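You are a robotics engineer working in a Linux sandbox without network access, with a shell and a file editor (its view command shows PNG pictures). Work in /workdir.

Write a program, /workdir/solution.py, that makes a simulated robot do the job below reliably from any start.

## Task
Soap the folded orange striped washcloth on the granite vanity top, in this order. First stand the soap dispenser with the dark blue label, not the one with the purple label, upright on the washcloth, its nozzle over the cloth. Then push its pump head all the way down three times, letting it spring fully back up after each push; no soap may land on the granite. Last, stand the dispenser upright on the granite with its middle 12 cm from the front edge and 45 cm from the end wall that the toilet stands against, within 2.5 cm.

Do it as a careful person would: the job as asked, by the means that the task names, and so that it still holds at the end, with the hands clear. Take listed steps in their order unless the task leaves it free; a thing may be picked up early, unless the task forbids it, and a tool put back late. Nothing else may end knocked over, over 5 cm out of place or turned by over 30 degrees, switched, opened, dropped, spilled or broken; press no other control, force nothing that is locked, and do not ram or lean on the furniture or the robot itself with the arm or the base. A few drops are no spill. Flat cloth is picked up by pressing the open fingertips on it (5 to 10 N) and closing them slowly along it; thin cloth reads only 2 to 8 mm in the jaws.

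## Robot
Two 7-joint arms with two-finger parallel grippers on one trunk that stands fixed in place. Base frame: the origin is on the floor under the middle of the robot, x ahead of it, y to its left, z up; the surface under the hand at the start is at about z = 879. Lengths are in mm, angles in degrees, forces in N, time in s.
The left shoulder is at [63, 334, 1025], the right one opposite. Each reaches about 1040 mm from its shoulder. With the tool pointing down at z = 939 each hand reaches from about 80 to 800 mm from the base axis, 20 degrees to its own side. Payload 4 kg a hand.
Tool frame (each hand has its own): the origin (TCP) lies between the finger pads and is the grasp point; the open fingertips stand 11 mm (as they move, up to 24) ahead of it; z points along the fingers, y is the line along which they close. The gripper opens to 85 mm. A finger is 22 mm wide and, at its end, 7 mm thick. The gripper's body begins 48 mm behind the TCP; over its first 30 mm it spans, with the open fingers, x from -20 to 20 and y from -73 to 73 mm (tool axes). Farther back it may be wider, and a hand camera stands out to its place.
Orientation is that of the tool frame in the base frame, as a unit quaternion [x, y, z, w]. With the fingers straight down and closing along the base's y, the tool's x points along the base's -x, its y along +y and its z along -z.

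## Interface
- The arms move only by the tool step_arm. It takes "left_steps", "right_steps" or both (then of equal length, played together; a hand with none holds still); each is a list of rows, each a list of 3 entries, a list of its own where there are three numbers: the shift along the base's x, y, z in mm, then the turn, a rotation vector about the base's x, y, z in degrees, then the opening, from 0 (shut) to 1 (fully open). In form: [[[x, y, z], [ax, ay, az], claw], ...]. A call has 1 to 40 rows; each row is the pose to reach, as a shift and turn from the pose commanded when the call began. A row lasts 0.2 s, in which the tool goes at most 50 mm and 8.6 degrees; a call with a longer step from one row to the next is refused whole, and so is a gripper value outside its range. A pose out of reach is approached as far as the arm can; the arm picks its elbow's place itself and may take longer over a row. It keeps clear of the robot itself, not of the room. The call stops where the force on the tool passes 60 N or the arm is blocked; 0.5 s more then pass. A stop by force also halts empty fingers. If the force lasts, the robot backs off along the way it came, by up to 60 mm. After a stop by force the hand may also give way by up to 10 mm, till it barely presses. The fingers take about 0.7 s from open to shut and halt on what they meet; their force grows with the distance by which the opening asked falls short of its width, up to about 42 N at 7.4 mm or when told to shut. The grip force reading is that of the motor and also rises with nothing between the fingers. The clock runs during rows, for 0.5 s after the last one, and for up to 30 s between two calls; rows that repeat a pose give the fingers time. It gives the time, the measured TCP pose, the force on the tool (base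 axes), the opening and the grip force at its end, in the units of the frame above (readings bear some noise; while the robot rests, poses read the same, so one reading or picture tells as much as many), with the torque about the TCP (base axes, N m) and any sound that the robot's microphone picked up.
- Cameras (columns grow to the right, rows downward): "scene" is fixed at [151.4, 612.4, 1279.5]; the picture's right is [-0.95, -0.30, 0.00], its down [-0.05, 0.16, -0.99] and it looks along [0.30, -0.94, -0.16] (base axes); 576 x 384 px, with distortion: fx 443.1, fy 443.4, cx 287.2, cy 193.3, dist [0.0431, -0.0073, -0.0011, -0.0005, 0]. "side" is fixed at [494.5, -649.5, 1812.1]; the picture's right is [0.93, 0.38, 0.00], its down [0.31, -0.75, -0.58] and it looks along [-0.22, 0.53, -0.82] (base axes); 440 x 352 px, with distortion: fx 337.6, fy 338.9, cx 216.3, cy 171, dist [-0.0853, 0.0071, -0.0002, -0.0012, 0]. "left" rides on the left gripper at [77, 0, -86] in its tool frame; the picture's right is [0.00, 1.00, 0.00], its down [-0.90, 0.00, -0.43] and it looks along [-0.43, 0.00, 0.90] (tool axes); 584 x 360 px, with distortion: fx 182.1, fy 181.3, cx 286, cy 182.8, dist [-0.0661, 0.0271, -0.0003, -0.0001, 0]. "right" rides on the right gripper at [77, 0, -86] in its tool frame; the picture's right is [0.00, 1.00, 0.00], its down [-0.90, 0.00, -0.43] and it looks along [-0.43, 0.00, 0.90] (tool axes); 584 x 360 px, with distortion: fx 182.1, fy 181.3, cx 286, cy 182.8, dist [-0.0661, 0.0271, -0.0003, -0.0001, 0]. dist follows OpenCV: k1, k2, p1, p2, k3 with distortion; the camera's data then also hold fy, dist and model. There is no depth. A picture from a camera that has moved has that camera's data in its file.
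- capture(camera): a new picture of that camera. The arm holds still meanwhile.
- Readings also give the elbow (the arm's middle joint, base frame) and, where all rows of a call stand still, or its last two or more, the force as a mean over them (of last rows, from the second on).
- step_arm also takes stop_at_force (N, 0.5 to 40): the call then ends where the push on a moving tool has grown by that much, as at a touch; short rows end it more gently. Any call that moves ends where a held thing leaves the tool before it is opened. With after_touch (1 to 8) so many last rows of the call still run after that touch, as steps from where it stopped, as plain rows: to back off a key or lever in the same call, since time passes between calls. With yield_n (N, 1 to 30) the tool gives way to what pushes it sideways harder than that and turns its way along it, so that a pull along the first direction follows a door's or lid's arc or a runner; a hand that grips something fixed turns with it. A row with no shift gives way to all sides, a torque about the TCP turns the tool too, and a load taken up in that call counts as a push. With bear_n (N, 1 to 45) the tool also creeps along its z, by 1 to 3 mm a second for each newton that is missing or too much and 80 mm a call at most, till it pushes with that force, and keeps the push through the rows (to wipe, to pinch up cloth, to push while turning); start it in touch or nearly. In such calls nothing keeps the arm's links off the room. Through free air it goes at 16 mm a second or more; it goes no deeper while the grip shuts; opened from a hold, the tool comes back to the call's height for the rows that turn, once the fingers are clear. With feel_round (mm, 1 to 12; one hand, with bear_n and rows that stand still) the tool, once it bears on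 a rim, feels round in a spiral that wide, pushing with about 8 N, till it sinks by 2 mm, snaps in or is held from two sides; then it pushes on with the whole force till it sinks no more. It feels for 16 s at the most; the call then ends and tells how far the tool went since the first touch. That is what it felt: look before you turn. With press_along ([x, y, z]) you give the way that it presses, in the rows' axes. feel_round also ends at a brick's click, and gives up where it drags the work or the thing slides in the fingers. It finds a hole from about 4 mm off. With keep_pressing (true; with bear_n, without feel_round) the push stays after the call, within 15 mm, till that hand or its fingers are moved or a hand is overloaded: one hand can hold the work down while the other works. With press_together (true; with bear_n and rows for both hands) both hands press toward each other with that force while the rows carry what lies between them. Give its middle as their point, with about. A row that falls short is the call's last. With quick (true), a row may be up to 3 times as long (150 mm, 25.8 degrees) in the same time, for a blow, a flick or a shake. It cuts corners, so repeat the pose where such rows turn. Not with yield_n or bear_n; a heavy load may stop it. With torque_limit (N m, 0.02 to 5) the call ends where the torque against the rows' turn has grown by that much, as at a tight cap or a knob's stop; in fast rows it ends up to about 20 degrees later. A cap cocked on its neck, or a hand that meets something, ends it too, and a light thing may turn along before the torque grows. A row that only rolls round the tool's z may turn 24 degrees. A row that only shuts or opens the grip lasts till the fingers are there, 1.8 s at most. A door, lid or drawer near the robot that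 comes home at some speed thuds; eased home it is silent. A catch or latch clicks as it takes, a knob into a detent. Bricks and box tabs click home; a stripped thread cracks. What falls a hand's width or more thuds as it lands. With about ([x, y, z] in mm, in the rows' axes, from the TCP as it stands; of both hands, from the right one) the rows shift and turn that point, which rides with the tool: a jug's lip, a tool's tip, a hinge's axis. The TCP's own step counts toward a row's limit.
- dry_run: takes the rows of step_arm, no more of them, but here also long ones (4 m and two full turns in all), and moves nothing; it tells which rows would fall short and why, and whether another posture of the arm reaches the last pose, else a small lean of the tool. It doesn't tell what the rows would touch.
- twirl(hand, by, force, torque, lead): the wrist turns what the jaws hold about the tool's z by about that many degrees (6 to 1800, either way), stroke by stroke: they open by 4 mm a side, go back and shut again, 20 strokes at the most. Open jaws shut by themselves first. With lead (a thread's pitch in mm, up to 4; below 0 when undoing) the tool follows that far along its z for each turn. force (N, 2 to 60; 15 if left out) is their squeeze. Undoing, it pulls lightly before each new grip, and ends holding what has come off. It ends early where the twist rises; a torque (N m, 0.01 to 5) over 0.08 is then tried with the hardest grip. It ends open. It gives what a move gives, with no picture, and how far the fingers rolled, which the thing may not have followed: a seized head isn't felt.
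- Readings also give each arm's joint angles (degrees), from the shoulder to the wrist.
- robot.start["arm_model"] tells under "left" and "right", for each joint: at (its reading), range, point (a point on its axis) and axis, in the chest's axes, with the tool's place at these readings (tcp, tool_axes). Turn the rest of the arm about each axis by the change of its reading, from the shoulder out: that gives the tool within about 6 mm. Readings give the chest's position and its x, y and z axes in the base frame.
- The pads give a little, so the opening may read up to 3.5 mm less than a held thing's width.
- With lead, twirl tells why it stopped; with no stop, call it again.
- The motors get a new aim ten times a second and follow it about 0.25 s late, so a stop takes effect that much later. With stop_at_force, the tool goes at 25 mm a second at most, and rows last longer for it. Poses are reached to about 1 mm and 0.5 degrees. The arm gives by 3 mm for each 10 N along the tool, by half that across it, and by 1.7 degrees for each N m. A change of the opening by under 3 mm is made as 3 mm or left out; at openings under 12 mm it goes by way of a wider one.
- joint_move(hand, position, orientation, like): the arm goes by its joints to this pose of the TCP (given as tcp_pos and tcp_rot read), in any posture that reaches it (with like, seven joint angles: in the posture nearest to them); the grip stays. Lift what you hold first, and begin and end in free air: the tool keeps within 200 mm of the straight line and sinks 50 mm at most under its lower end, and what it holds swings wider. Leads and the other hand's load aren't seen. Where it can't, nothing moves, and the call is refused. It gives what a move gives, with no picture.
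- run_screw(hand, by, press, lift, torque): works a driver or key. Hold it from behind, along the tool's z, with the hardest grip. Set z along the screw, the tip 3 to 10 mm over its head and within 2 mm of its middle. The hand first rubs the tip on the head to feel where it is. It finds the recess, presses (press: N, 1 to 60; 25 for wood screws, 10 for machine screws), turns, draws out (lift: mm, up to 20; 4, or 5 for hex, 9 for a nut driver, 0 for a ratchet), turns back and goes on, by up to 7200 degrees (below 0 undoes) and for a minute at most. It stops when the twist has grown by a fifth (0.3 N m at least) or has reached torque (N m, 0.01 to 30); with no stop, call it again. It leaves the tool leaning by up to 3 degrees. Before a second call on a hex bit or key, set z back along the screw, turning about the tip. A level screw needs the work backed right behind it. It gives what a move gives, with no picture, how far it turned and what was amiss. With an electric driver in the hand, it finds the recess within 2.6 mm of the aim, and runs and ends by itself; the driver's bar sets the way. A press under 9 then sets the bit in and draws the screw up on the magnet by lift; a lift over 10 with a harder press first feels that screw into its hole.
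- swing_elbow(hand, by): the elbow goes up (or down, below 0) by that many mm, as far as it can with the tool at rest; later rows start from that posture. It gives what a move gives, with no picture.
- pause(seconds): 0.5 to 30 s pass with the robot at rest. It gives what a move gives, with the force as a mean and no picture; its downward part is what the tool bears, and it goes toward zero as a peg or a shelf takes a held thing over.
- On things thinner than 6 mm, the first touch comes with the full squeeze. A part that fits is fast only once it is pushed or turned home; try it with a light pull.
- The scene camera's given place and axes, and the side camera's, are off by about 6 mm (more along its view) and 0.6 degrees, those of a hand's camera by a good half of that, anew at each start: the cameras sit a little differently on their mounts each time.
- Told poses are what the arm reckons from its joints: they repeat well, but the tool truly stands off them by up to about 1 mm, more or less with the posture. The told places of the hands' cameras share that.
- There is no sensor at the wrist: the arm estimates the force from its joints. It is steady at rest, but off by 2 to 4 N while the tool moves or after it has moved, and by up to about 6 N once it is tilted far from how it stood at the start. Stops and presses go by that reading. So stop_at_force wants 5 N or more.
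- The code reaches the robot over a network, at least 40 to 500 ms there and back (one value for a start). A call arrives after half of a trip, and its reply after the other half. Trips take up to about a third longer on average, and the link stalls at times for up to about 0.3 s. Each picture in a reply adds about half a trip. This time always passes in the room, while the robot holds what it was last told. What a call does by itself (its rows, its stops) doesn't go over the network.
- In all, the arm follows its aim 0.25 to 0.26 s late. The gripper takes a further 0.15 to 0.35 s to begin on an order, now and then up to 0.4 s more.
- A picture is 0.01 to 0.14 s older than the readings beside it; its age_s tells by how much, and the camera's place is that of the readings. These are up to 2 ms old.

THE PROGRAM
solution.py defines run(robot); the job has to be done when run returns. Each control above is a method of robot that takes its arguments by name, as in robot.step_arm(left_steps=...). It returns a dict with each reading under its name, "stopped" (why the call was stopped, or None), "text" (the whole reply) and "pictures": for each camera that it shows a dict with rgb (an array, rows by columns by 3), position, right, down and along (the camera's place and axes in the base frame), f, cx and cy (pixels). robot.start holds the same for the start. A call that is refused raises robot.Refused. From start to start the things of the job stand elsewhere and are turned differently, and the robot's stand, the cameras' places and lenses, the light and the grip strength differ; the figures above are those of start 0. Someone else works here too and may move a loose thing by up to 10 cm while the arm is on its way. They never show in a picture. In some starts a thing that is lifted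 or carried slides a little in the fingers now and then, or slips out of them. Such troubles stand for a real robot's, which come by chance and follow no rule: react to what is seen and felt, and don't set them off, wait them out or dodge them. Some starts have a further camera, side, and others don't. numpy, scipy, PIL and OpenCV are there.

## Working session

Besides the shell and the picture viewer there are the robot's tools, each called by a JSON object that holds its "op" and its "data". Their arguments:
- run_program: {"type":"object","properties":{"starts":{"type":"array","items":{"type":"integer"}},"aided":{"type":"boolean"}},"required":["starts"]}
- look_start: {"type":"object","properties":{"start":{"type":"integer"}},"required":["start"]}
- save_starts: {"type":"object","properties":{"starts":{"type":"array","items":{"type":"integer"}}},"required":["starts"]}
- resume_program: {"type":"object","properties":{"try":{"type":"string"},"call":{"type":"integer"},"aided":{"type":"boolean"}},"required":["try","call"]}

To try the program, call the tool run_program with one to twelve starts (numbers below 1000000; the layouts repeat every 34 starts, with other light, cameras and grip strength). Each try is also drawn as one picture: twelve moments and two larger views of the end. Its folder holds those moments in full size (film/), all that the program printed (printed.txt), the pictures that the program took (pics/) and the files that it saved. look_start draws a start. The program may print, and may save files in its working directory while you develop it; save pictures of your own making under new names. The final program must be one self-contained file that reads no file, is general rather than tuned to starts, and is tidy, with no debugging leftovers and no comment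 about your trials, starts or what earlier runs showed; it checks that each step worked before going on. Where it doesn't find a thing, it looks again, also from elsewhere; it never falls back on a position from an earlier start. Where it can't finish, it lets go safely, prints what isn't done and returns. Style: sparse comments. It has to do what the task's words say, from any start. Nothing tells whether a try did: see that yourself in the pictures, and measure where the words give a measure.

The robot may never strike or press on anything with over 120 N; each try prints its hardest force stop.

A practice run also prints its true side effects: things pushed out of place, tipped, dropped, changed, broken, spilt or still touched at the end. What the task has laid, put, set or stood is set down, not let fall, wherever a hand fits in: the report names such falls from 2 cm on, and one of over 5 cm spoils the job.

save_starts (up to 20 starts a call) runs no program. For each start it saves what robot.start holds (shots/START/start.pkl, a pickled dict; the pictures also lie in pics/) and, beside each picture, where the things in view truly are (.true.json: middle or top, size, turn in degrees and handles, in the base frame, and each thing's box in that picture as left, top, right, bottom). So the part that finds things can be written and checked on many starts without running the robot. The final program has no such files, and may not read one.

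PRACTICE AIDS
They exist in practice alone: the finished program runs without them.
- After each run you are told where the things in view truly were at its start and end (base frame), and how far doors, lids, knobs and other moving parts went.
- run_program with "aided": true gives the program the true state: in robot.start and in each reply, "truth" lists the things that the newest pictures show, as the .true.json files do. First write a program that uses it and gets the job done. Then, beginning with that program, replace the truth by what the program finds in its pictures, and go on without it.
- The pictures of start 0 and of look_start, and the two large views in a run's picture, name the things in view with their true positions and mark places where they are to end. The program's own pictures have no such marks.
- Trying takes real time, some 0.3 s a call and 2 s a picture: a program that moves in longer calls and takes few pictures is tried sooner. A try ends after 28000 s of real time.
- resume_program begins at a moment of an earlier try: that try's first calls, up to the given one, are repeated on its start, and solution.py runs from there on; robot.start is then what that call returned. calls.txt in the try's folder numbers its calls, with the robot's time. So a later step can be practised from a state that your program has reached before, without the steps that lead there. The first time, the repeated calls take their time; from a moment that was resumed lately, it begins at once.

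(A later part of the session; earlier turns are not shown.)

View /workdir/pics/a.png

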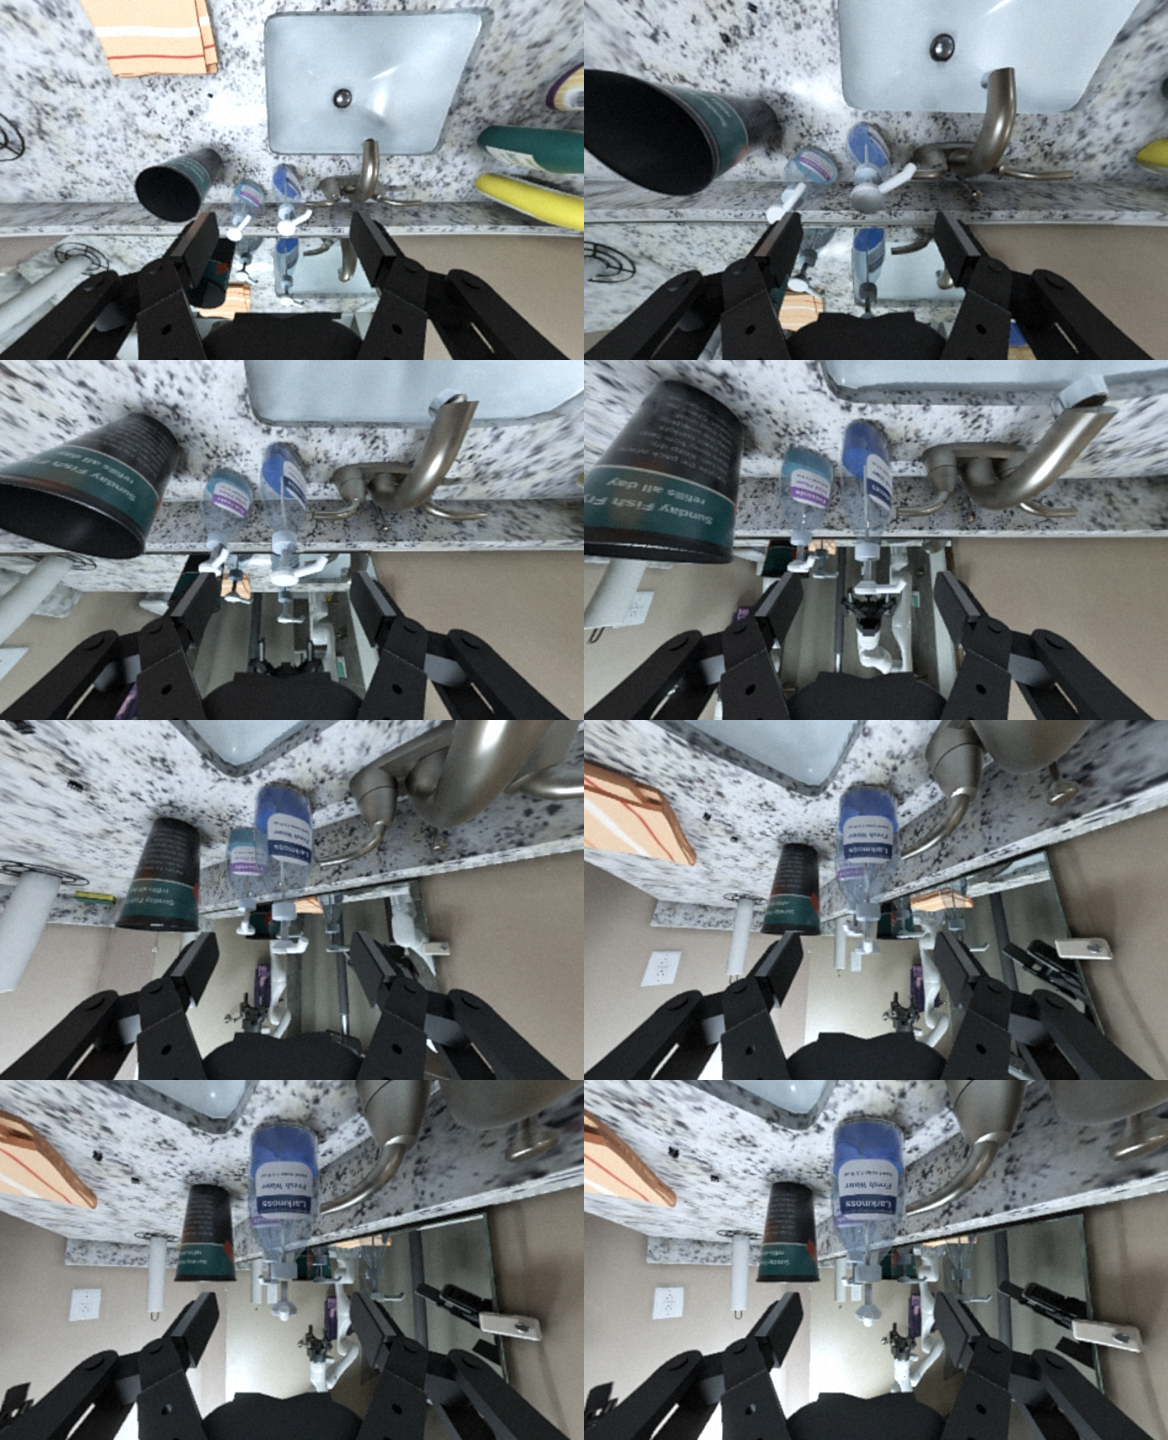

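View /workdir/pics/b.png

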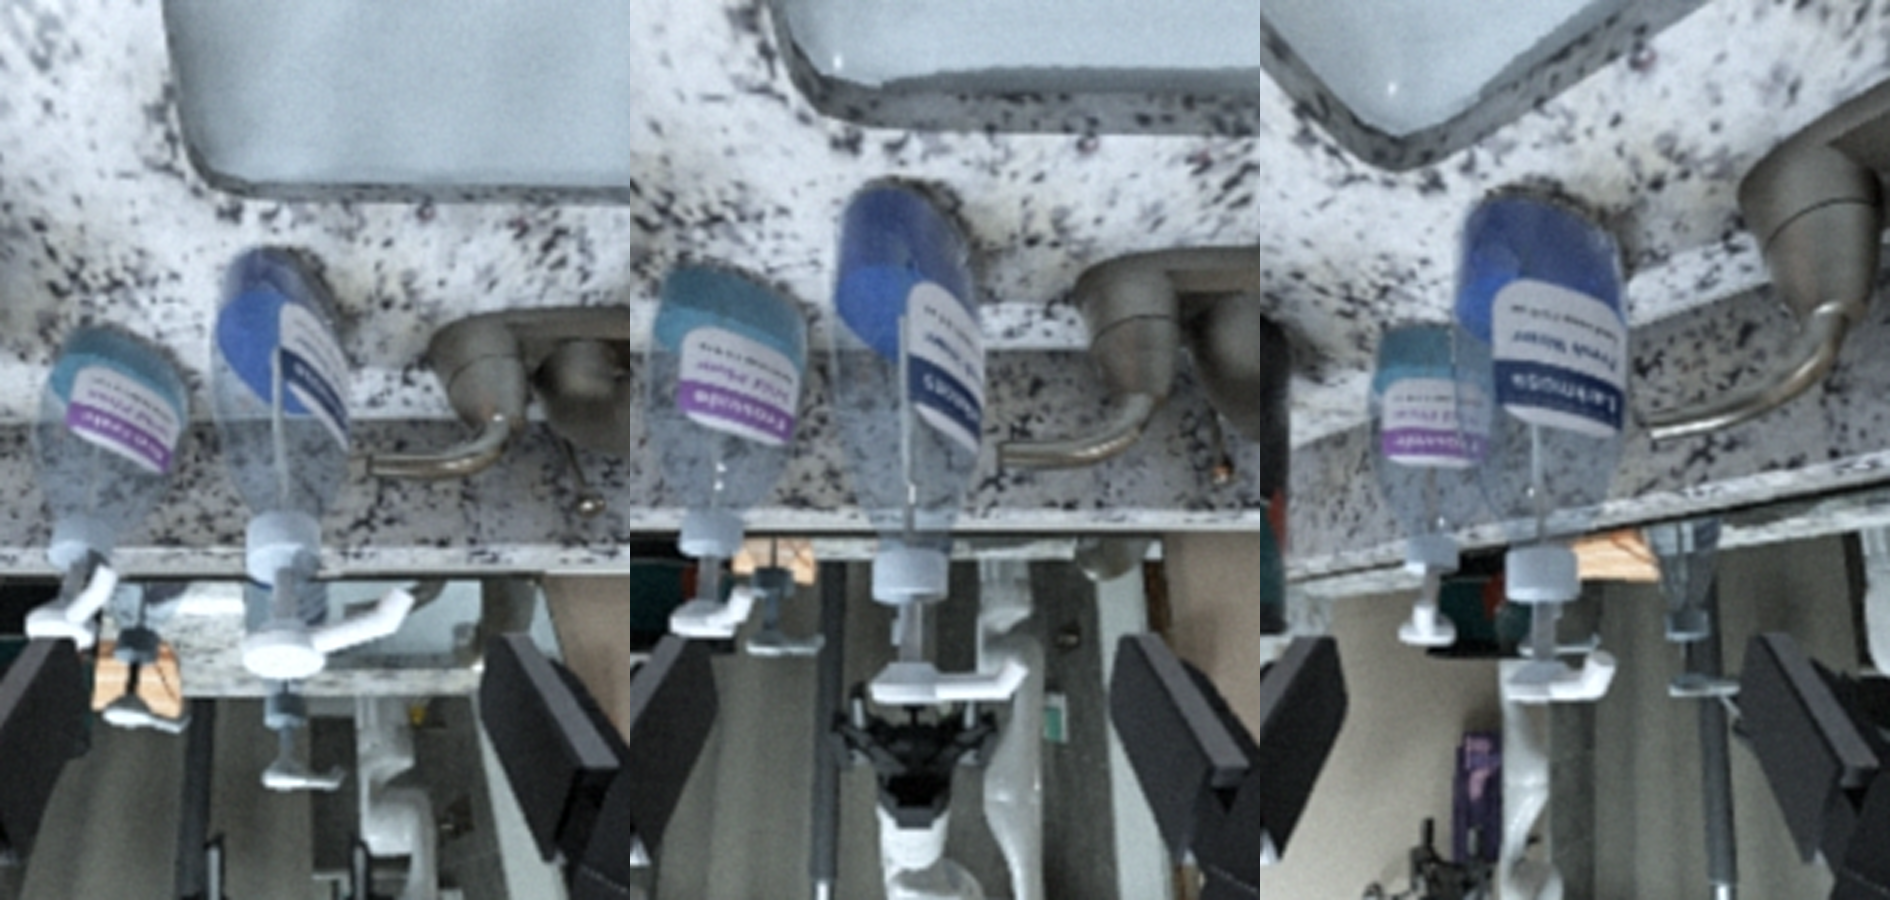

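```bash
cd /workdir; cat > dev/cam.py <<'E'
import numpy as np, cv2, json
def loadpic(path):
    d=json.load(open(path+'.json'))
    d={k:(np.array(v,float) if isinstance(v,list) else v) for k,v in d.items()}
    d['rgb']=cv2.imread(path+'.png')[:,:,::-1].copy()
    return d
def project(p,X):
    X=np.asarray(X,float)-p['position']
    z=X@p['along']; x=X@p['right']/z; y=X@p['down']/z
    k1,k2,p1,p2,k3=p.get('dist',np.zeros(5)); r2=x*x+y*y
    g=1+r2*(k1+r2*(k2+r2*k3))
    u=x*g+2*p1*x*y+p2*(r2+2*x*x); v=y*g+p1*(r2+2*y*y)+2*p2*x*y
    u=u*p['f']+p['cx']; v=v*p.get('fy',p['f'])+p['cy']
    return np.stack([np.where(z>0,u,-1e4),np.where(z>0,v,-1e4)],-1)
def sample(p,X,img=None,interp=cv2.INTER_CUBIC):
    uv=project(p,X).astype(np.float32)
    return cv2.remap(p['rgb'] if img is None else img,uv[...,0],uv[...,1],interp)
E
python3 - <<'E'
import sys; sys.path.insert(0,'dev')
from cam import *
B=np.array([652,165,879.])
out=[]
for n in ['015','019','022','026']:
    p=loadpic(f'runs/003_start9/pics/{n}_left')
    d=B-p['position']; d[2]=0; d/=np.linalg.norm(d); e=np.array([d[1],-d[0],0])
    print(p['position'],np.degrees(np.arctan2(d[1],d[0])))
    s,z=np.meshgrid(np.arange(-55,55,.25),np.arange(215,-20,-.25))
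    im=sample(p,B+s[...,None]*e+z[...,None]*[0,0,1]).copy()
    for zz in range(0,211,10):
        y=int((215-zz)*4); cv2.line(im,(0,y),(15,y),(255,0,0)); cv2.putText(im,str(zz),(17,y+4),0,.4,(255,0,0))
        for ss in range(-40,41,10): cv2.circle(im,(int((ss+55)*4),y),1,(255,0,0),-1)
    out.append(im)
cv2.imwrite('pics/a.png',np.hstack(out)[:,:,::-1])
E
```

```text
[ 445.8  165.1 1076.5] -0.027786505829894278
[ 474.5  269.  1076.1] -30.366698324589105
[ 533.   332.6 1076. ] -54.624339023996384
[ 536.7  327.3 1041.5] -54.60952580207757
```

View /workdir/pics/a.png

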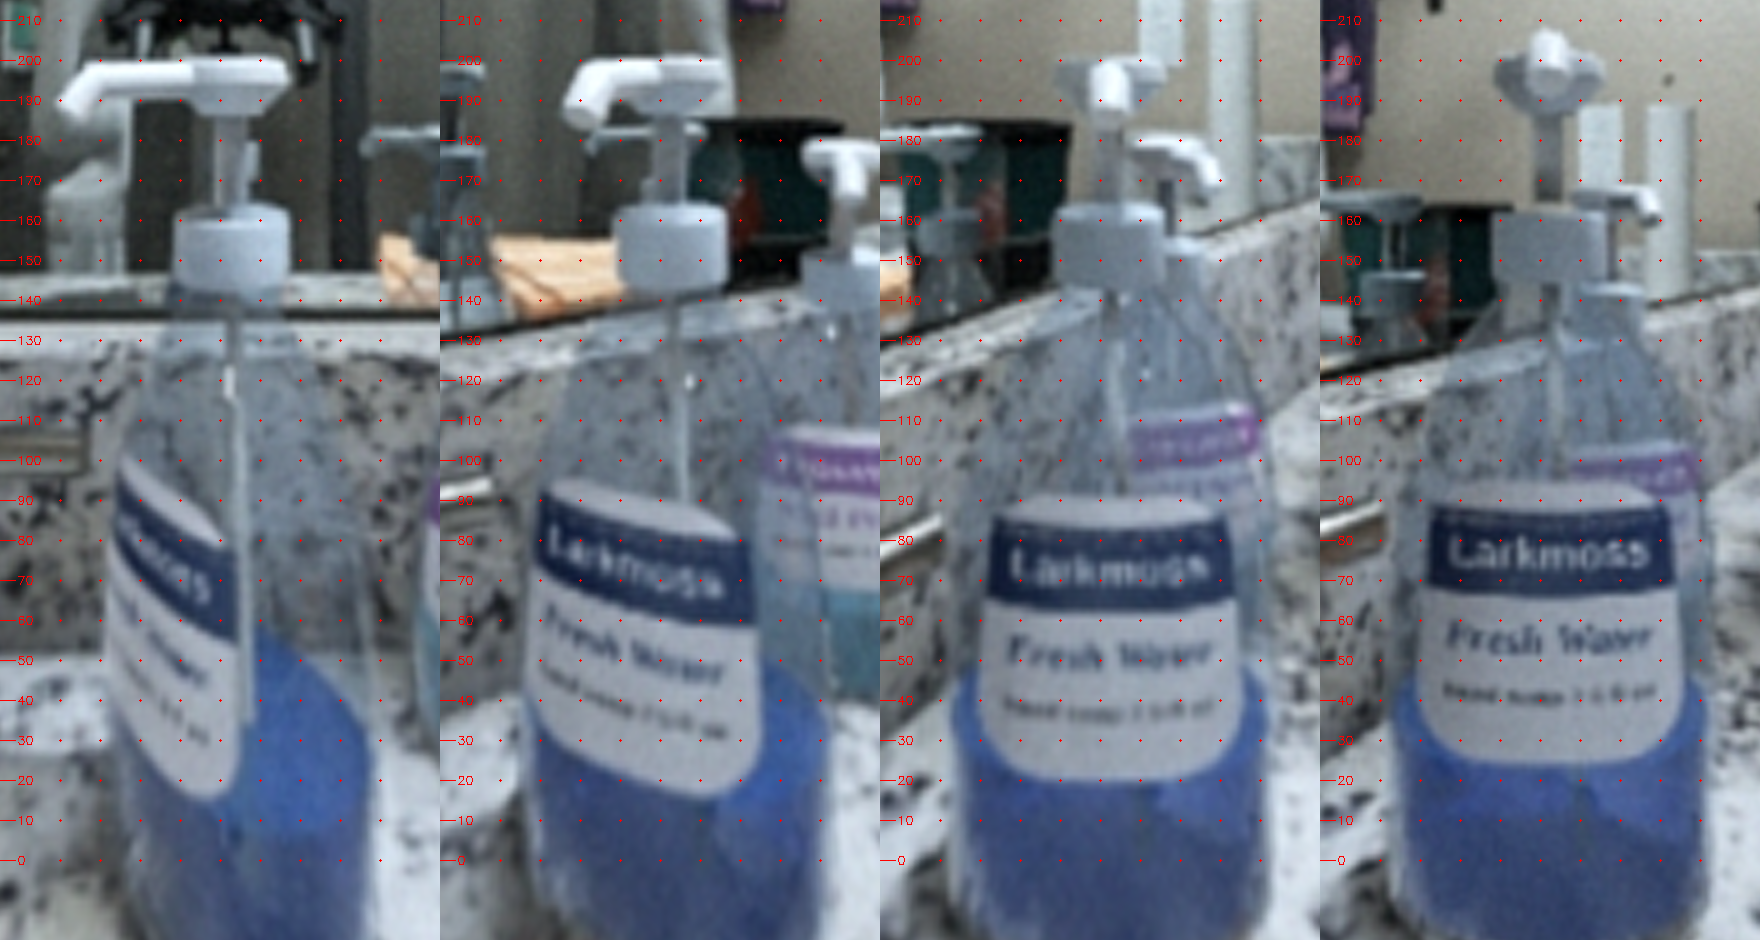

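```bash
cd /workdir; cat > dev/base.py <<'E'
import numpy as np, cv2, time, pickle
from scipy.spatial.transform import Rotation as Rot
def tool(az, tilt):
    a,t=np.radians(az),np.radians(tilt)
    z=np.array([np.cos(a)*np.sin(t),np.sin(a)*np.sin(t),-np.cos(t)])
    y=-np.array([-np.sin(a),np.cos(a),0])
    return np.column_stack([np.cross(y,z),y,z])
class Bot:
    def __init__(s,robot):
        s.r=robot; s.last=robot.start; s.claw={h:(1.0 if s.last[h+'_opening']>80 else 0.0) for h in('left','right')}
    def pose(s,h):
        return np.array(s.last[h+'_tcp_pos'],float),Rot.from_quat(s.last[h+'_tcp_rot']).as_matrix()
    def rows(s,h,p,R=None,v=40,w=7,claw=None):
        p0,R0=s.pose(h)
        d=np.array(p,float)-p0
        rv=np.zeros(3) if R is None else np.degrees(Rot.from_matrix(R@R0.T).as_rotvec())
        n=int(max(1,np.ceil(np.linalg.norm(d)/v),np.ceil(np.linalg.norm(rv)/w)))
        if claw is not None: s.claw[h]=claw
        return [[list(d*i/n),list(rv*i/n),s.claw[h]] for i in range(1,n+1)]
    def go(s,h,p,R=None,v=40,w=7,claw=None,**k):
        rows=s.rows(h,p,R,v,w,claw)
        s.last=s.r.step_arm(**{h+'_steps':rows},**k)
        s.show(h,'go')
        return s.last
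    def by(s,h,d,n=1,hold=0,**k):
        d=np.array(d,float)
        s.last=s.r.step_arm(**{h+'_steps':[[list(d*min(i,n)/n),[0,0,0],s.claw[h]] for i in range(1,n+1+hold)]},**k)
        s.show(h,'by')
    def flip(s,h,deg=180):
        n=int(np.ceil(abs(deg)/20))
        s.last=s.r.step_arm(**{h+'_steps':[[[0,0,0],[0,0,deg*i/n],s.claw[h]] for i in range(1,n+1)]}); s.show(h,'flip')
    def grip(s,h,c):
        s.claw[h]=c
        s.last=s.r.step_arm(**{h+'_steps':[[[0,0,0],[0,0,0],c]]})
        s.show(h,'grip')
    def show(s,h,tag):
        l=s.last
        extra=[x for x in l['text'].split('\n') if not x.startswith(('left_','right_','chest','time_s','right joints','left joints'))]
        print(tag,h,l['time_s'],l[h+'_tcp_pos'],'F',l[h+'_force'],'T',l[h+'_wrist_torque'],'o',l[h+'_opening'],l[h+'_grip_force'],'q',np.round(l[h+'_joint angles']).astype(int),l['stopped'] or '',extra or '')
        t=s.thing('blue soap bottle');p=s.thing('blue soap pump')
        if t: print('      B',t['centre'],t['yaw'],t['tilt'],t['foot_top_z'],p and (p['handles'],p['now']))
    def thing(s,n,rep=None):
        t=(rep or s.last).get('truth')
        for x in t or []:
            if x['name']==n: return x
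    def shot(s,c):
        r=s.r.capture(camera=c); s.last=dict(s.last,truth=r.get('truth')); 
        t=s.thing('blue soap bottle');p=s.thing('blue soap pump')
        if t: print('   shot B',t['centre'],t['yaw'],t['tilt'],t['foot_top_z'],p and (p['handles'],p['now']))
        return r['pictures'][c]
E
cat > dev/e2.py <<'E'
def run(robot):
    b=Bot(robot); h='right'
    B=np.array(b.thing('blue soap bottle')['centre']); B[2]=879
    C=np.array(b.thing('orange washcloth')['centre']); C[2]=879
    b.flip('left',150); b.go('left',[330,380,1250],tool(0,15))
    b.flip(h,-150 if False else 180)
    R=tool(38,45)
    G=B+[0,0,154]-R[:,2]*8
    b.go(h,G-R[:,2]*200+[0,0,30],R); b.shot(h)
    b.go(h,G-R[:,2]*80,R); b.shot(h)
    b.go(h,G,R,v=15); b.shot(h)
    b.grip(h,0); b.shot(h)
    b.by(h,[0,0,45],4); b.shot(h)
    b.go(h,G+[-70,-70,45],R,v=20)
    b.go(h,G-B+C+[10,-10,45],R,v=20); b.shot(h); b.shot('side')
    b.by(h,[0,0,-10],2,2)
    for i in range(9):
        b.by(h,[0,0,-4],1,2)
        if b.last[h+'_force'][2]>6: break
    b.shot(h)
    b.grip(h,0.45); b.shot(h)
    b.grip(h,1); b.shot(h)
    b.by(h,-R[:,2]*90,4); b.shot(h); b.shot('side'); b.shot('scene')
E
cat dev/base.py dev/e2.py > solution.py
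```

```text
(no output)
```

{"op": "run_program", "data": {"starts": [12], "aided": true}}

```text
start 12: the program ran to its end; ended at 48 s after 36 calls; force stops 0; side effects: none; picture: runs/004_start12/film.png
truly, at the start (base frame, mm): blue soap bottle middle [652.0, 165.0, 961.0], turned -145.0 degrees; orange washcloth middle [335.0, -73.0, 890.0], its own corners [[425.0, 29.0, 882.0], [409.0, 32.0, 887.0], [409.0, 35.0, 893.0], [426.0, 13.0, 897.0]], 27% lying open; blue soap pump middle [648.0, 171.0, 1072.0], slid to -0.0 (shut 0.0, open 13.0); vanity top top [390.0, -330.0, 879.0], turned 180.0 degrees; lilac soap pump middle [684.0, 79.0, 1044.0], slid to -0.0 (shut 0.0, open 13.0); tall plastic cup middle [615.0, -26.0, 963.0], turned -125.0 degrees
truly, at the end (base frame, mm): blue soap bottle middle [652.0, 165.0, 961.0], turned -145.0 degrees; orange washcloth middle [335.0, -73.0, 890.0], its own corners [[425.0, 29.0, 882.0], [409.0, 32.0, 887.0], [409.0, 35.0, 893.0], [426.0, 13.0, 897.0]], 27% lying open; blue soap pump middle [648.0, 171.0, 1072.0], slid to -0.0 (shut 0.0, open 13.0); vanity top top [390.0, -330.0, 879.0], turned 180.0 degrees; bathroom spray trigger middle [544.0, 618.0, 1087.0], turned to -0.0 degrees (shut 0.0, open 22.0); wipes tub lid middle [457.0, 727.0, 1094.0], turned to -0.0 degrees (shut 0.0, open 120.0); tall plastic cup middle [615.0, -26.0, 963.0], turned -125.0 degrees
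truly, parts that move: blue soap pump slides from 0 (shut) to 13 (open) mm: -0 at the start, -0 to -0 on the way, -0 at the end; lilac soap pump slides from 0 (shut) to 13 (open) mm: -0 at the start, -0 to -0 on the way, -0 at the end; bathroom spray trigger turns from 0 (shut) to 22 (open) degrees: -0 at the start, -0 to -0 on the way, -0 at the end; wipes tub lid turns from 0 (shut) to 120 (open) degrees: -0 at the start, -0 to -0 on the way, -0 at the end
6, -118.9, 1200.8] F [-0.5, 0.1, 1.5] T [0.17, -0.3, 0.03] o 0.0 17.6 q [ -13   33 -103   70   40  114  174]  
      B [652.0, 165.0, 961.0] -145.0 0 [879.0, 1043.0] ([[652.0, 165.0, 1080.0]], -0.0)
by right 32.4 [358.4, -118.6, 1196.3] F [-1.8, 0.9, 1.5] T [-0.02, -0.49, 0.05] o 0.0 17.9 q [ -14   33 -103   71   39  113  173]  
      B [652.0, 165.0, 961.0] -145.0 0 [879.0, 1043.0] ([[652.0, 165.0, 1080.0]], -0.0)
by right 34.0 [358.2, -118.4, 1192.8] F [-1.1, -0.4, 1.0] T [0.19, -0.4, 0.05] o 0.0 17.5 q [ -14   34 -103   72   39  112  173]  
      B [652.0, 165.0, 961.0] -145.0 0 [879.0, 1043.0] ([[652.0, 165.0, 1080.0]], -0.0)
by right 35.5 [358.1, -118.2, 1188.6] F [-0.8, 0.3, 1.2] T [0.03, -0.36, -0.03] o 0.0 17.0 q [ -14   34 -103   73   39  112  173]  
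      B [652.0, 165.0, 961.0] -145.0 0 [879.0, 1043.0] ([[652.0, 165.0, 1080.0]], -0.0)
by right 37.0 [358.1, -118.8, 1184.9] F [-0.4, -1.1, 0.5] T [0.16, -0.32, 0.03] o 0.0 17.4 q [ -14   34 -103   73   39  111  172]  
      B [652.0, 165.0, 961.0] -145.0 0 [879.0, 1043.0] ([[652.0, 165.0, 1080.0]], -0.0)
by right 38.6 [358.0, -118.8, 1180.4] F [0.3, -1.1, 0.8] T [0.21, -0.32, 0.01] o 0.0 17.2 q [ -15   34 -104   74   39  110  172]  
      B [652.0, 165.0, 961.0] -145.0 0 [879.0, 1043.0] ([[652.0, 165.0, 1080.0]], -0.0)
   shot B [652.0, 165.0, 961.0] -145.0 0 [879.0, 1043.0] ([[652.0, 165.0, 1080.0]], -0.0)
grip right 40.8 [358.0, -118.8, 1180.4] F [0.4, -1.2, 0.6] T [0.21, -0.31, 0.01] o 38.1 0.1 q [ -15   34 -104   74   39  110  172]  
      B [652.0, 165.0, 961.0] -145.0 0 [879.0, 1043.0] ([[652.0, 165.0, 1080.0]], -0.0)
   shot B [652.0, 165.0, 961.0] -145.0 0 [879.0, 1043.0] ([[652.0, 165.0, 1080.0]], -0.0)
grip right 43.5 [358.0, -118.8, 1180.4] F [0.4, -1.3, 0.5] T [0.24, -0.3, 0.01] o 85.2 0.0 q [ -15   34 -104   74   39  110  172]  
      B [652.0, 165.0, 961.0] -145.0 0 [879.0, 1043.0] ([[652.0, 165.0, 1080.0]], -0.0)
   shot B [652.0, 165.0, 961.0] -145.0 0 [879.0, 1043.0] ([[652.0, 165.0, 1080.0]], -0.0)
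by right 45.9 [308.2, -158.3, 1243.9] F [-0.9, -0.4, -0.8] T [0.15, -0.18, -0.11] o 85.2 0.1 q [ -26   27 -112   70   32  117  175]  
      B [652.0, 165.0, 961.0] -145.0 0 [879.0, 1043.0] ([[652.0, 165.0, 1080.0]], -0.0)
   shot B [652.0, 165.0, 961.0] -145.0 0 [879.0, 1043.0] ([[652.0, 165.0, 1080.0]], -0.0)
   shot B [652.0, 165.0, 961.0] -145.0 0 [879.0, 1043.0] ([[652.0, 165.0, 1080.0]], -0.0)
   shot B [652.0, 165.0, 961.0] -145.0 0 [879.0, 1043.0] ([[652.0, 165.0, 1080.0]], -0.0)
```

```bash
cd /workdir; grep -v '^  ' runs/004_start12/printed.txt | head -12 | cut -c1-400
```

```text
flip left 3.4 [357.5, 116.7, 1240.4] F [-2.0, -0.5, -0.9] T [0.09, -0.3, 0.04] o 85.2 0.0 q [ 64  10  39  61  -7 111   2]  
go left 5.8 [330.1, 379.9, 1249.9] F [-1.2, -0.9, 1.7] T [0.06, -0.22, 0.13] o 85.2 0.0 q [ 58 -23  36  83  19 100 -16]  
flip right 9.4 [352.5, -130.4, 1239.3] F [-1.4, -1.0, -0.4] T [0.22, -0.38, 0.0] o 85.2 0.1 q [-13  28 -95  61  32 118 175]  ['right hand out of reach, approached as far as the arm can: row 4 (row 4: joint 6, 7 at its end (1 is at the shoulder); short by 1.0 mm and 19.0 degrees)']
go right 10.5 [353.3, -128.6, 1237.6] F [-0.8, -1.6, 0.6] T [0.29, -0.31, 0.04] o 85.2 0.0 q [-14  28 -96  61  33 117 176]  ['right hand out of reach, approached as far as the arm can: row 1 (row 1: joint 6, 7 at its end (1 is at the shoulder); short by 10.0 mm and 6.0 degrees)']
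go right 12.3 [354.8, -126.0, 1234.8] F [-1.5, -0.7, -0.1] T [0.16, -0.33, 0.03] o 85.2 0.1 q [-12  29 -97  62  35 118 175]  ['right hand out of reach, approached as far as the arm can: row 1 (row 1: joint 6, 7 at its end (1 is at the shoulder); short by 14.0 mm and 6.0 degrees)']
go right 14.1 [359.0, -121.0, 1229.6] F [-1.0, -1.1, 0.1] T [0.15, -0.31, 0.06] o 85.2 0.0 q [-11  31 -99  63  38 118 175]  ['right hand out of reach, approached as far as the arm can: row 1 (row 1: joint 6, 7 at its end (1 is at the shoulder); short by 7.0 mm and 3.0 degrees)']
grip right 16.8 [358.9, -121.1, 1230.0] F [-1.0, -0.9, 0.2] T [0.13, -0.32, 0.07] o 0.0 17.7 q [-11  31 -99  63  38 118 175]  
by right 18.5 [357.7, -121.2, 1231.0] F [-1.5, -1.1, -0.5] T [0.12, -0.39, 0.11] o 0.0 18.0 q [-11  31 -99  62  38 118 175]  ['right hand out of reach, approached as far as the arm can: row 1 (row 1: joint 6, 7 at its end (1 is at the shoulder); short by 9.0 mm and 0.0 degrees)']
go right 20.3 [359.4, -118.7, 1229.0] F [0.1, -1.2, -0.4] T [0.14, -0.14, 0.16] o 0.0 18.1 q [-11  31 -99  63  38 117 176]  ['right hand out of reach, approached as far as the arm can: row 1 (row 1: joint 6, 7 at its end (1 is at the shoulder); short by 12.0 mm and 6.0 degrees)']
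go right 21.4 [358.7, -118.4, 1226.8] F [-0.8, -0.2, 0.7] T [0.04, -0.35, 0.21] o 0.0 17.6 q [ -10   32 -102   64   40  118  175]  ['right hand out of reach, approached as far as the arm can: row 1 (row 1: joint 6, 7 at its end (1 is at the shoulder); short by 4.0 mm and 5.0 degrees)']
by right 24.5 [358.6, -118.3, 1216.6] F [-1.3, 0.0, 0.7] T [0.19, -0.33, 0.13] o 0.0 17.9 q [ -11   32 -102   66   40  116  175]  
by right 26.0 [358.7, -118.1, 1213.1] F [-0.1, -1.3, 0.4] T [0.35, -0.27, 0.06] o 0.0 17.8 q [ -12   33 -102   67   40  116  174]  
```

```bash
cd /workdir; sed -i 's/b.flip(h,-150 if False else 180)/b.flip(h,-150)/' dev/e2.py; python3 - <<'E'
s=open('/workdir/dev/base.py').read()
s=s.replace("""        t=s.thing('blue soap bottle');p=s.thing('blue soap pump')
        if t: print('      B',t['centre'],t['yaw'],t['tilt'],t['foot_top_z'],p and (p['handles'],p['now']))
""","""        t=s.thing('blue soap bottle');p=s.thing('blue soap pump')
        if t: print('      B',t['centre'],t['yaw'],t['tilt'],t['foot_top_z'],p and (p['handles'],p['now']))
        assert 'out of reach' not in l['text']
""").replace("""        if t: print('   shot B',t['centre'],t['yaw'],t['tilt'],t['foot_top_z'],p and (p['handles'],p['now']))
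""","")
open('/workdir/dev/base.py','w').write(s)
E
cat dev/base.py dev/e2.py > solution.py
```

```text
(no output)
```

{"op": "run_program", "data": {"starts": [12], "aided": true}}

```text
start 12: the program ran to its end; ended at 53 s after 34 calls; force stops 0; side effects: none; picture: runs/005_start12/film.png
truly, at the start (base frame, mm): blue soap bottle middle [652.0, 165.0, 961.0], turned -145.0 degrees; orange washcloth middle [335.0, -73.0, 890.0], its own corners [[425.0, 29.0, 882.0], [409.0, 32.0, 887.0], [409.0, 35.0, 893.0], [426.0, 13.0, 897.0]], 27% lying open; blue soap pump middle [648.0, 171.0, 1072.0], slid to -0.0 (shut 0.0, open 13.0); vanity top top [390.0, -330.0, 879.0], turned 180.0 degrees; lilac soap pump middle [684.0, 79.0, 1044.0], slid to -0.0 (shut 0.0, open 13.0); tall plastic cup middle [615.0, -26.0, 963.0], turned -125.0 degrees
truly, at the end (base frame, mm): blue soap bottle middle [346.0, -83.0, 979.0], turned -146.0 degrees; orange washcloth middle [335.0, -73.0, 890.0], its own corners [[425.0, 29.0, 882.0], [409.0, 32.0, 887.0], [409.0, 35.0, 893.0], [426.0, 12.0, 897.0]], 27% lying open; blue soap pump middle [340.0, -76.0, 1090.0], slid to -0.0 (shut 0.0, open 13.0); vanity top top [390.0, -330.0, 879.0], turned 180.0 degrees; bathroom spray trigger middle [544.0, 618.0, 1087.0], turned to -0.0 degrees (shut 0.0, open 22.0); tall plastic cup middle [615.0, -26.0, 963.0], turned -125.0 degrees; wipes tub lid middle [457.0, 727.0, 1094.0], turned to -0.0 degrees (shut 0.0, open 120.0); lilac soap pump middle [682.0, 80.0, 1044.0], slid to -0.0 (shut 0.0, open 13.0)
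truly, parts that move: blue soap pump slides from 0 (shut) to 13 (open) mm: -0 at the start, -0 to -0 on the way, -0 at the end; lilac soap pump slides from 0 (shut) to 13 (open) mm: -0 at the start, -0 to 0.1 on the way, -0 at the end; bathroom spray trigger turns from 0 (shut) to 22 (open) degrees: -0 at the start, -0 to -0 on the way, -0 at the end; wipes tub lid turns from 0 (shut) to 120 (open) degrees: -0 at the start, -0 to -0 on the way, -0 at the end; cold faucet handle turns from 0 (shut) to 75 (open) degrees: 0 at the start, 0 to 0 on the way, 0 at the end; sink drain lift rod slides from 0 (shut) to 24 (open) mm: -0 at the start, -0 to -0 on the way, -0 at the end; hot faucet handle turns from 0 (shut) to 75 (open) degrees: 0 at the start, 0 to 0 on the way, 0 at the end; pop-up stopper slides from 0 (shut) to 12 (open) mm: 0 at the start, 0 to 0 on the way, 0 at the end
F [0.9, -0.2, -0.7] T [0.33, 0.06, 0.04] o 26.9 21.6 q [ 62 -20  11 132  30  26 -35]  
      B [346.0, -83.0, 1005.0] -145.0 1 [923.0, 1087.0] ([[345.0, -82.0, 1124.0]], -0.0)
by right 31.9 [340.9, -86.5, 1074.1] F [1.4, -0.2, -0.6] T [0.22, 0.17, 0.15] o 26.9 21.7 q [ 61 -19  10 133  31  24 -36]  
      B [346.0, -83.0, 995.0] -145.0 1 [913.0, 1078.0] ([[346.0, -82.0, 1114.0]], -0.0)
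by right 33.4 [341.2, -86.1, 1069.3] F [0.8, 0.7, -1.2] T [0.06, 0.19, 0.04] o 26.9 22.0 q [ 60 -18  10 134  32  22 -37]  
      B [346.0, -83.0, 991.0] -145.0 1 [908.0, 1073.0] ([[346.0, -82.0, 1110.0]], -0.0)
by right 34.9 [340.6, -85.7, 1066.0] F [0.1, 0.1, 0.1] T [0.06, 0.06, -0.05] o 26.9 21.7 q [ 60 -18  10 135  32  22 -37]  
      B [346.0, -83.0, 987.0] -145.0 1 [905.0, 1070.0] ([[345.0, -81.0, 1106.0]], -0.0)
by right 36.5 [341.0, -85.8, 1061.9] F [0.8, 0.0, -0.4] T [0.03, 0.11, 0.09] o 26.9 21.9 q [ 59 -18   9 135  33  21 -38]  
      B [346.0, -83.0, 983.0] -145.0 1 [901.0, 1066.0] ([[346.0, -81.0, 1102.0]], -0.0)
by right 38.0 [340.3, -85.7, 1058.4] F [1.8, 0.5, 0.0] T [0.07, 0.16, 0.12] o 26.9 21.4 q [ 58 -17   8 136  33  20 -38]  
      B [346.0, -83.0, 980.0] -145.0 1 [897.0, 1062.0] ([[345.0, -81.0, 1099.0]], -0.0)
by right 39.5 [340.3, -86.0, 1055.4] F [0.9, 0.1, 1.0] T [0.3, -0.19, 0.18] o 26.9 21.9 q [ 57 -17   8 136  34  19 -39]  
      B [346.0, -83.0, 977.0] -145.0 1 [894.0, 1059.0] ([[345.0, -82.0, 1096.0]], -0.0)
by right 41.0 [340.4, -85.7, 1053.2] F [1.1, -1.6, 5.0] T [0.1, -0.1, 0.0] o 26.9 22.3 q [ 57 -17   8 137  34  18 -39]  
      B [346.0, -82.0, 975.0] -145.0 1 [892.0, 1057.0] ([[345.0, -81.0, 1094.0]], -0.0)
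by right 42.5 [341.2, -85.3, 1052.3] F [0.0, -0.9, 10.0] T [0.04, -0.18, 0.03] o 26.9 22.0 q [ 56 -17   7 137  35  17 -40]  
      B [346.0, -82.0, 974.0] -145.0 1 [891.0, 1056.0] ([[346.0, -81.0, 1093.0]], -0.0)
grip right 45.4 [341.0, -85.2, 1054.1] F [0.3, 0.3, 0.5] T [0.06, -0.05, -0.11] o 38.8 0.1 q [ 56 -17   7 137  35  18 -40]  
      B [346.0, -83.0, 980.0] -146.0 1 [898.0, 1062.0] ([[345.0, -82.0, 1099.0]], -0.0)
grip right 48.1 [341.1, -85.2, 1054.4] F [0.4, 0.5, 0.5] T [0.04, -0.05, -0.12] o 84.8 0.1 q [ 56 -17   7 137  35  18 -40]  
      B [346.0, -83.0, 979.0] -146.0 1 [897.0, 1062.0] ([[345.0, -82.0, 1098.0]], -0.0)
by right 50.5 [290.1, -125.5, 1109.0] F [2.1, 0.0, -0.4] T [0.22, 0.05, 0.14] o 84.8 0.0 q [ 62 -32   4 132  26  39 -34]  
      B [346.0, -83.0, 979.0] -146.0 1 [897.0, 1062.0] ([[345.0, -82.0, 1098.0]], -0.0)
```

```bash
cd /workdir; head -24 runs/005_start12/printed.txt | cut -c1-200; python3 - <<'E'
import cv2,numpy as np,glob
fs=sorted(glob.glob('runs/005_start12/pics/0*_right.png'))[1:]
print(fs)
ims=[cv2.imread(f) for f in fs]
ims=[ims[i] for i in (0,1,2,3,4,5,6,8,9)]
cv2.imwrite('pics/a.png',np.vstack([np.hstack(ims[i:i+3]) for i in (0,3,6)]))
E
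```

```text
flip left 3.4 [358.1, 117.3, 1240.2] F [-2.5, -0.8, -0.8] T [0.09, -0.36, 0.06] o 85.2 0.1 q [ 64  11  40  61  -7 111   2]  
      B [652.0, 165.0, 961.0] -145.0 0 [879.0, 1043.0] ([[652.0, 165.0, 1080.0]], -0.0)
go left 5.9 [329.4, 379.8, 1250.1] F [-1.4, 0.1, 1.7] T [-0.05, -0.26, 0.07] o 85.2 0.1 q [ 58 -23  36  83  19 101 -16]  
      B [652.0, 165.0, 961.0] -145.0 0 [879.0, 1043.0] ([[652.0, 165.0, 1080.0]], -0.0)
flip right 9.5 [353.1, -130.9, 1240.0] F [-0.8, -0.2, -0.6] T [0.07, -0.18, 0.0] o 85.2 0.1 q [ 57   8  30  62  -4 110   1]  
      B [652.0, 165.0, 961.0] -145.0 0 [879.0, 1043.0] ([[652.0, 165.0, 1080.0]], -0.0)
go right 12.0 [536.2, 74.9, 1210.6] F [-0.9, -0.5, 0.2] T [0.2, -0.24, -0.1] o 85.2 0.0 q [61 13 26 79 -8 44  3]  
      B [652.0, 165.0, 961.0] -145.0 0 [879.0, 1043.0] ([[652.0, 165.0, 1080.0]], -0.0)
go right 14.5 [603.2, 126.3, 1094.5] F [0.1, -0.2, -0.2] T [0.11, -0.11, 0.04] o 85.2 0.1 q [ 53  27  20  80 -16  30   9]  
      B [652.0, 165.0, 961.0] -145.0 0 [879.0, 1043.0] ([[652.0, 165.0, 1080.0]], -0.0)
go right 17.3 [647.4, 161.6, 1038.9] F [0.8, -0.4, -0.3] T [0.13, -0.02, 0.09] o 85.2 0.0 q [ 50  37  16  74 -18  26  10]  
      B [652.0, 165.0, 961.0] -145.0 0 [879.0, 1043.0] ([[652.0, 165.0, 1080.0]], -0.0)
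grip right 19.9 [646.6, 161.7, 1039.9] F [-0.4, 1.5, 1.4] T [-0.11, -0.11, -0.08] o 26.9 21.4 q [ 49  37  16  74 -18  26  11]  
      B [652.0, 166.0, 961.0] -145.0 0 [879.0, 1043.0] ([[651.0, 166.0, 1080.0]], -0.0)
by right 22.2 [647.2, 161.5, 1083.7] F [1.1, 0.0, -2.0] T [0.13, 0.12, -0.1] o 26.9 22.2 q [ 51  35  20  68 -19  33  11]  
      B [652.0, 166.0, 1005.0] -145.0 0 [923.0, 1087.0] ([[652.0, 166.0, 1124.0]], -0.0)
go right 24.9 [577.3, 91.4, 1083.8] F [1.2, 1.1, -1.7] T [0.19, -0.15, -0.04] o 26.9 21.9 q [ 53  22  19  90 -17  25  13]  
      B [582.0, 95.0, 1005.0] -145.0 1 [922.0, 1087.0] ([[582.0, 96.0, 1124.0]], -0.0)
go right 28.9 [340.5, -86.3, 1083.7] F [0.9, -0.2, -0.7] T [0.33, 0.06, 0.04] o 26.9 21.6 q [ 62 -20  11 132  30  26 -35]  
      B [346.0, -83.0, 1005.0] -145.0 1 [923.0, 1087.0] ([[345.0, -82.0, 1124.0]], -0.0)
by right 31.9 [340.9, -86.5, 1074.1] F [1.4, -0.2, -0.6] T [0.22, 0.17, 0.15] o 26.9 21.7 q [ 61 -19  10 133  31  24 -36]  
      B [346.0, -83.0, 995.0] -145.0 1 [913.0, 1078.0] ([[346.0, -82.0, 1114.0]], -0.0)
by right 33.4 [341.2, -86.1, 1069.3] F [0.8, 0.7, -1.2] T [0.06, 0.19, 0.04] o 26.9 22.0 q [ 60 -18  10 134  32  22 -37]  
      B [346.0, -83.0, 991.0] -145.0 1 [908.0, 1073.0] ([[346.0, -82.0, 1110.0]], -0.0)
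['runs/005_start12/pics/007_right.png', 'runs/005_start12/pics/009_right.png', 'runs/005_start12/pics/012_right.png', 'runs/005_start12/pics/014_right.png', 'runs/005_start12/pics/016_right.png', 'runs/005_start12/pics/021_right.png', 'runs/005_start12/pics/033_right.png', 'runs/005_start12/pics/035_right.png', 'runs/005_start12/pics/038_right.png', 'runs/005_start12/pics/040_right.png']
```

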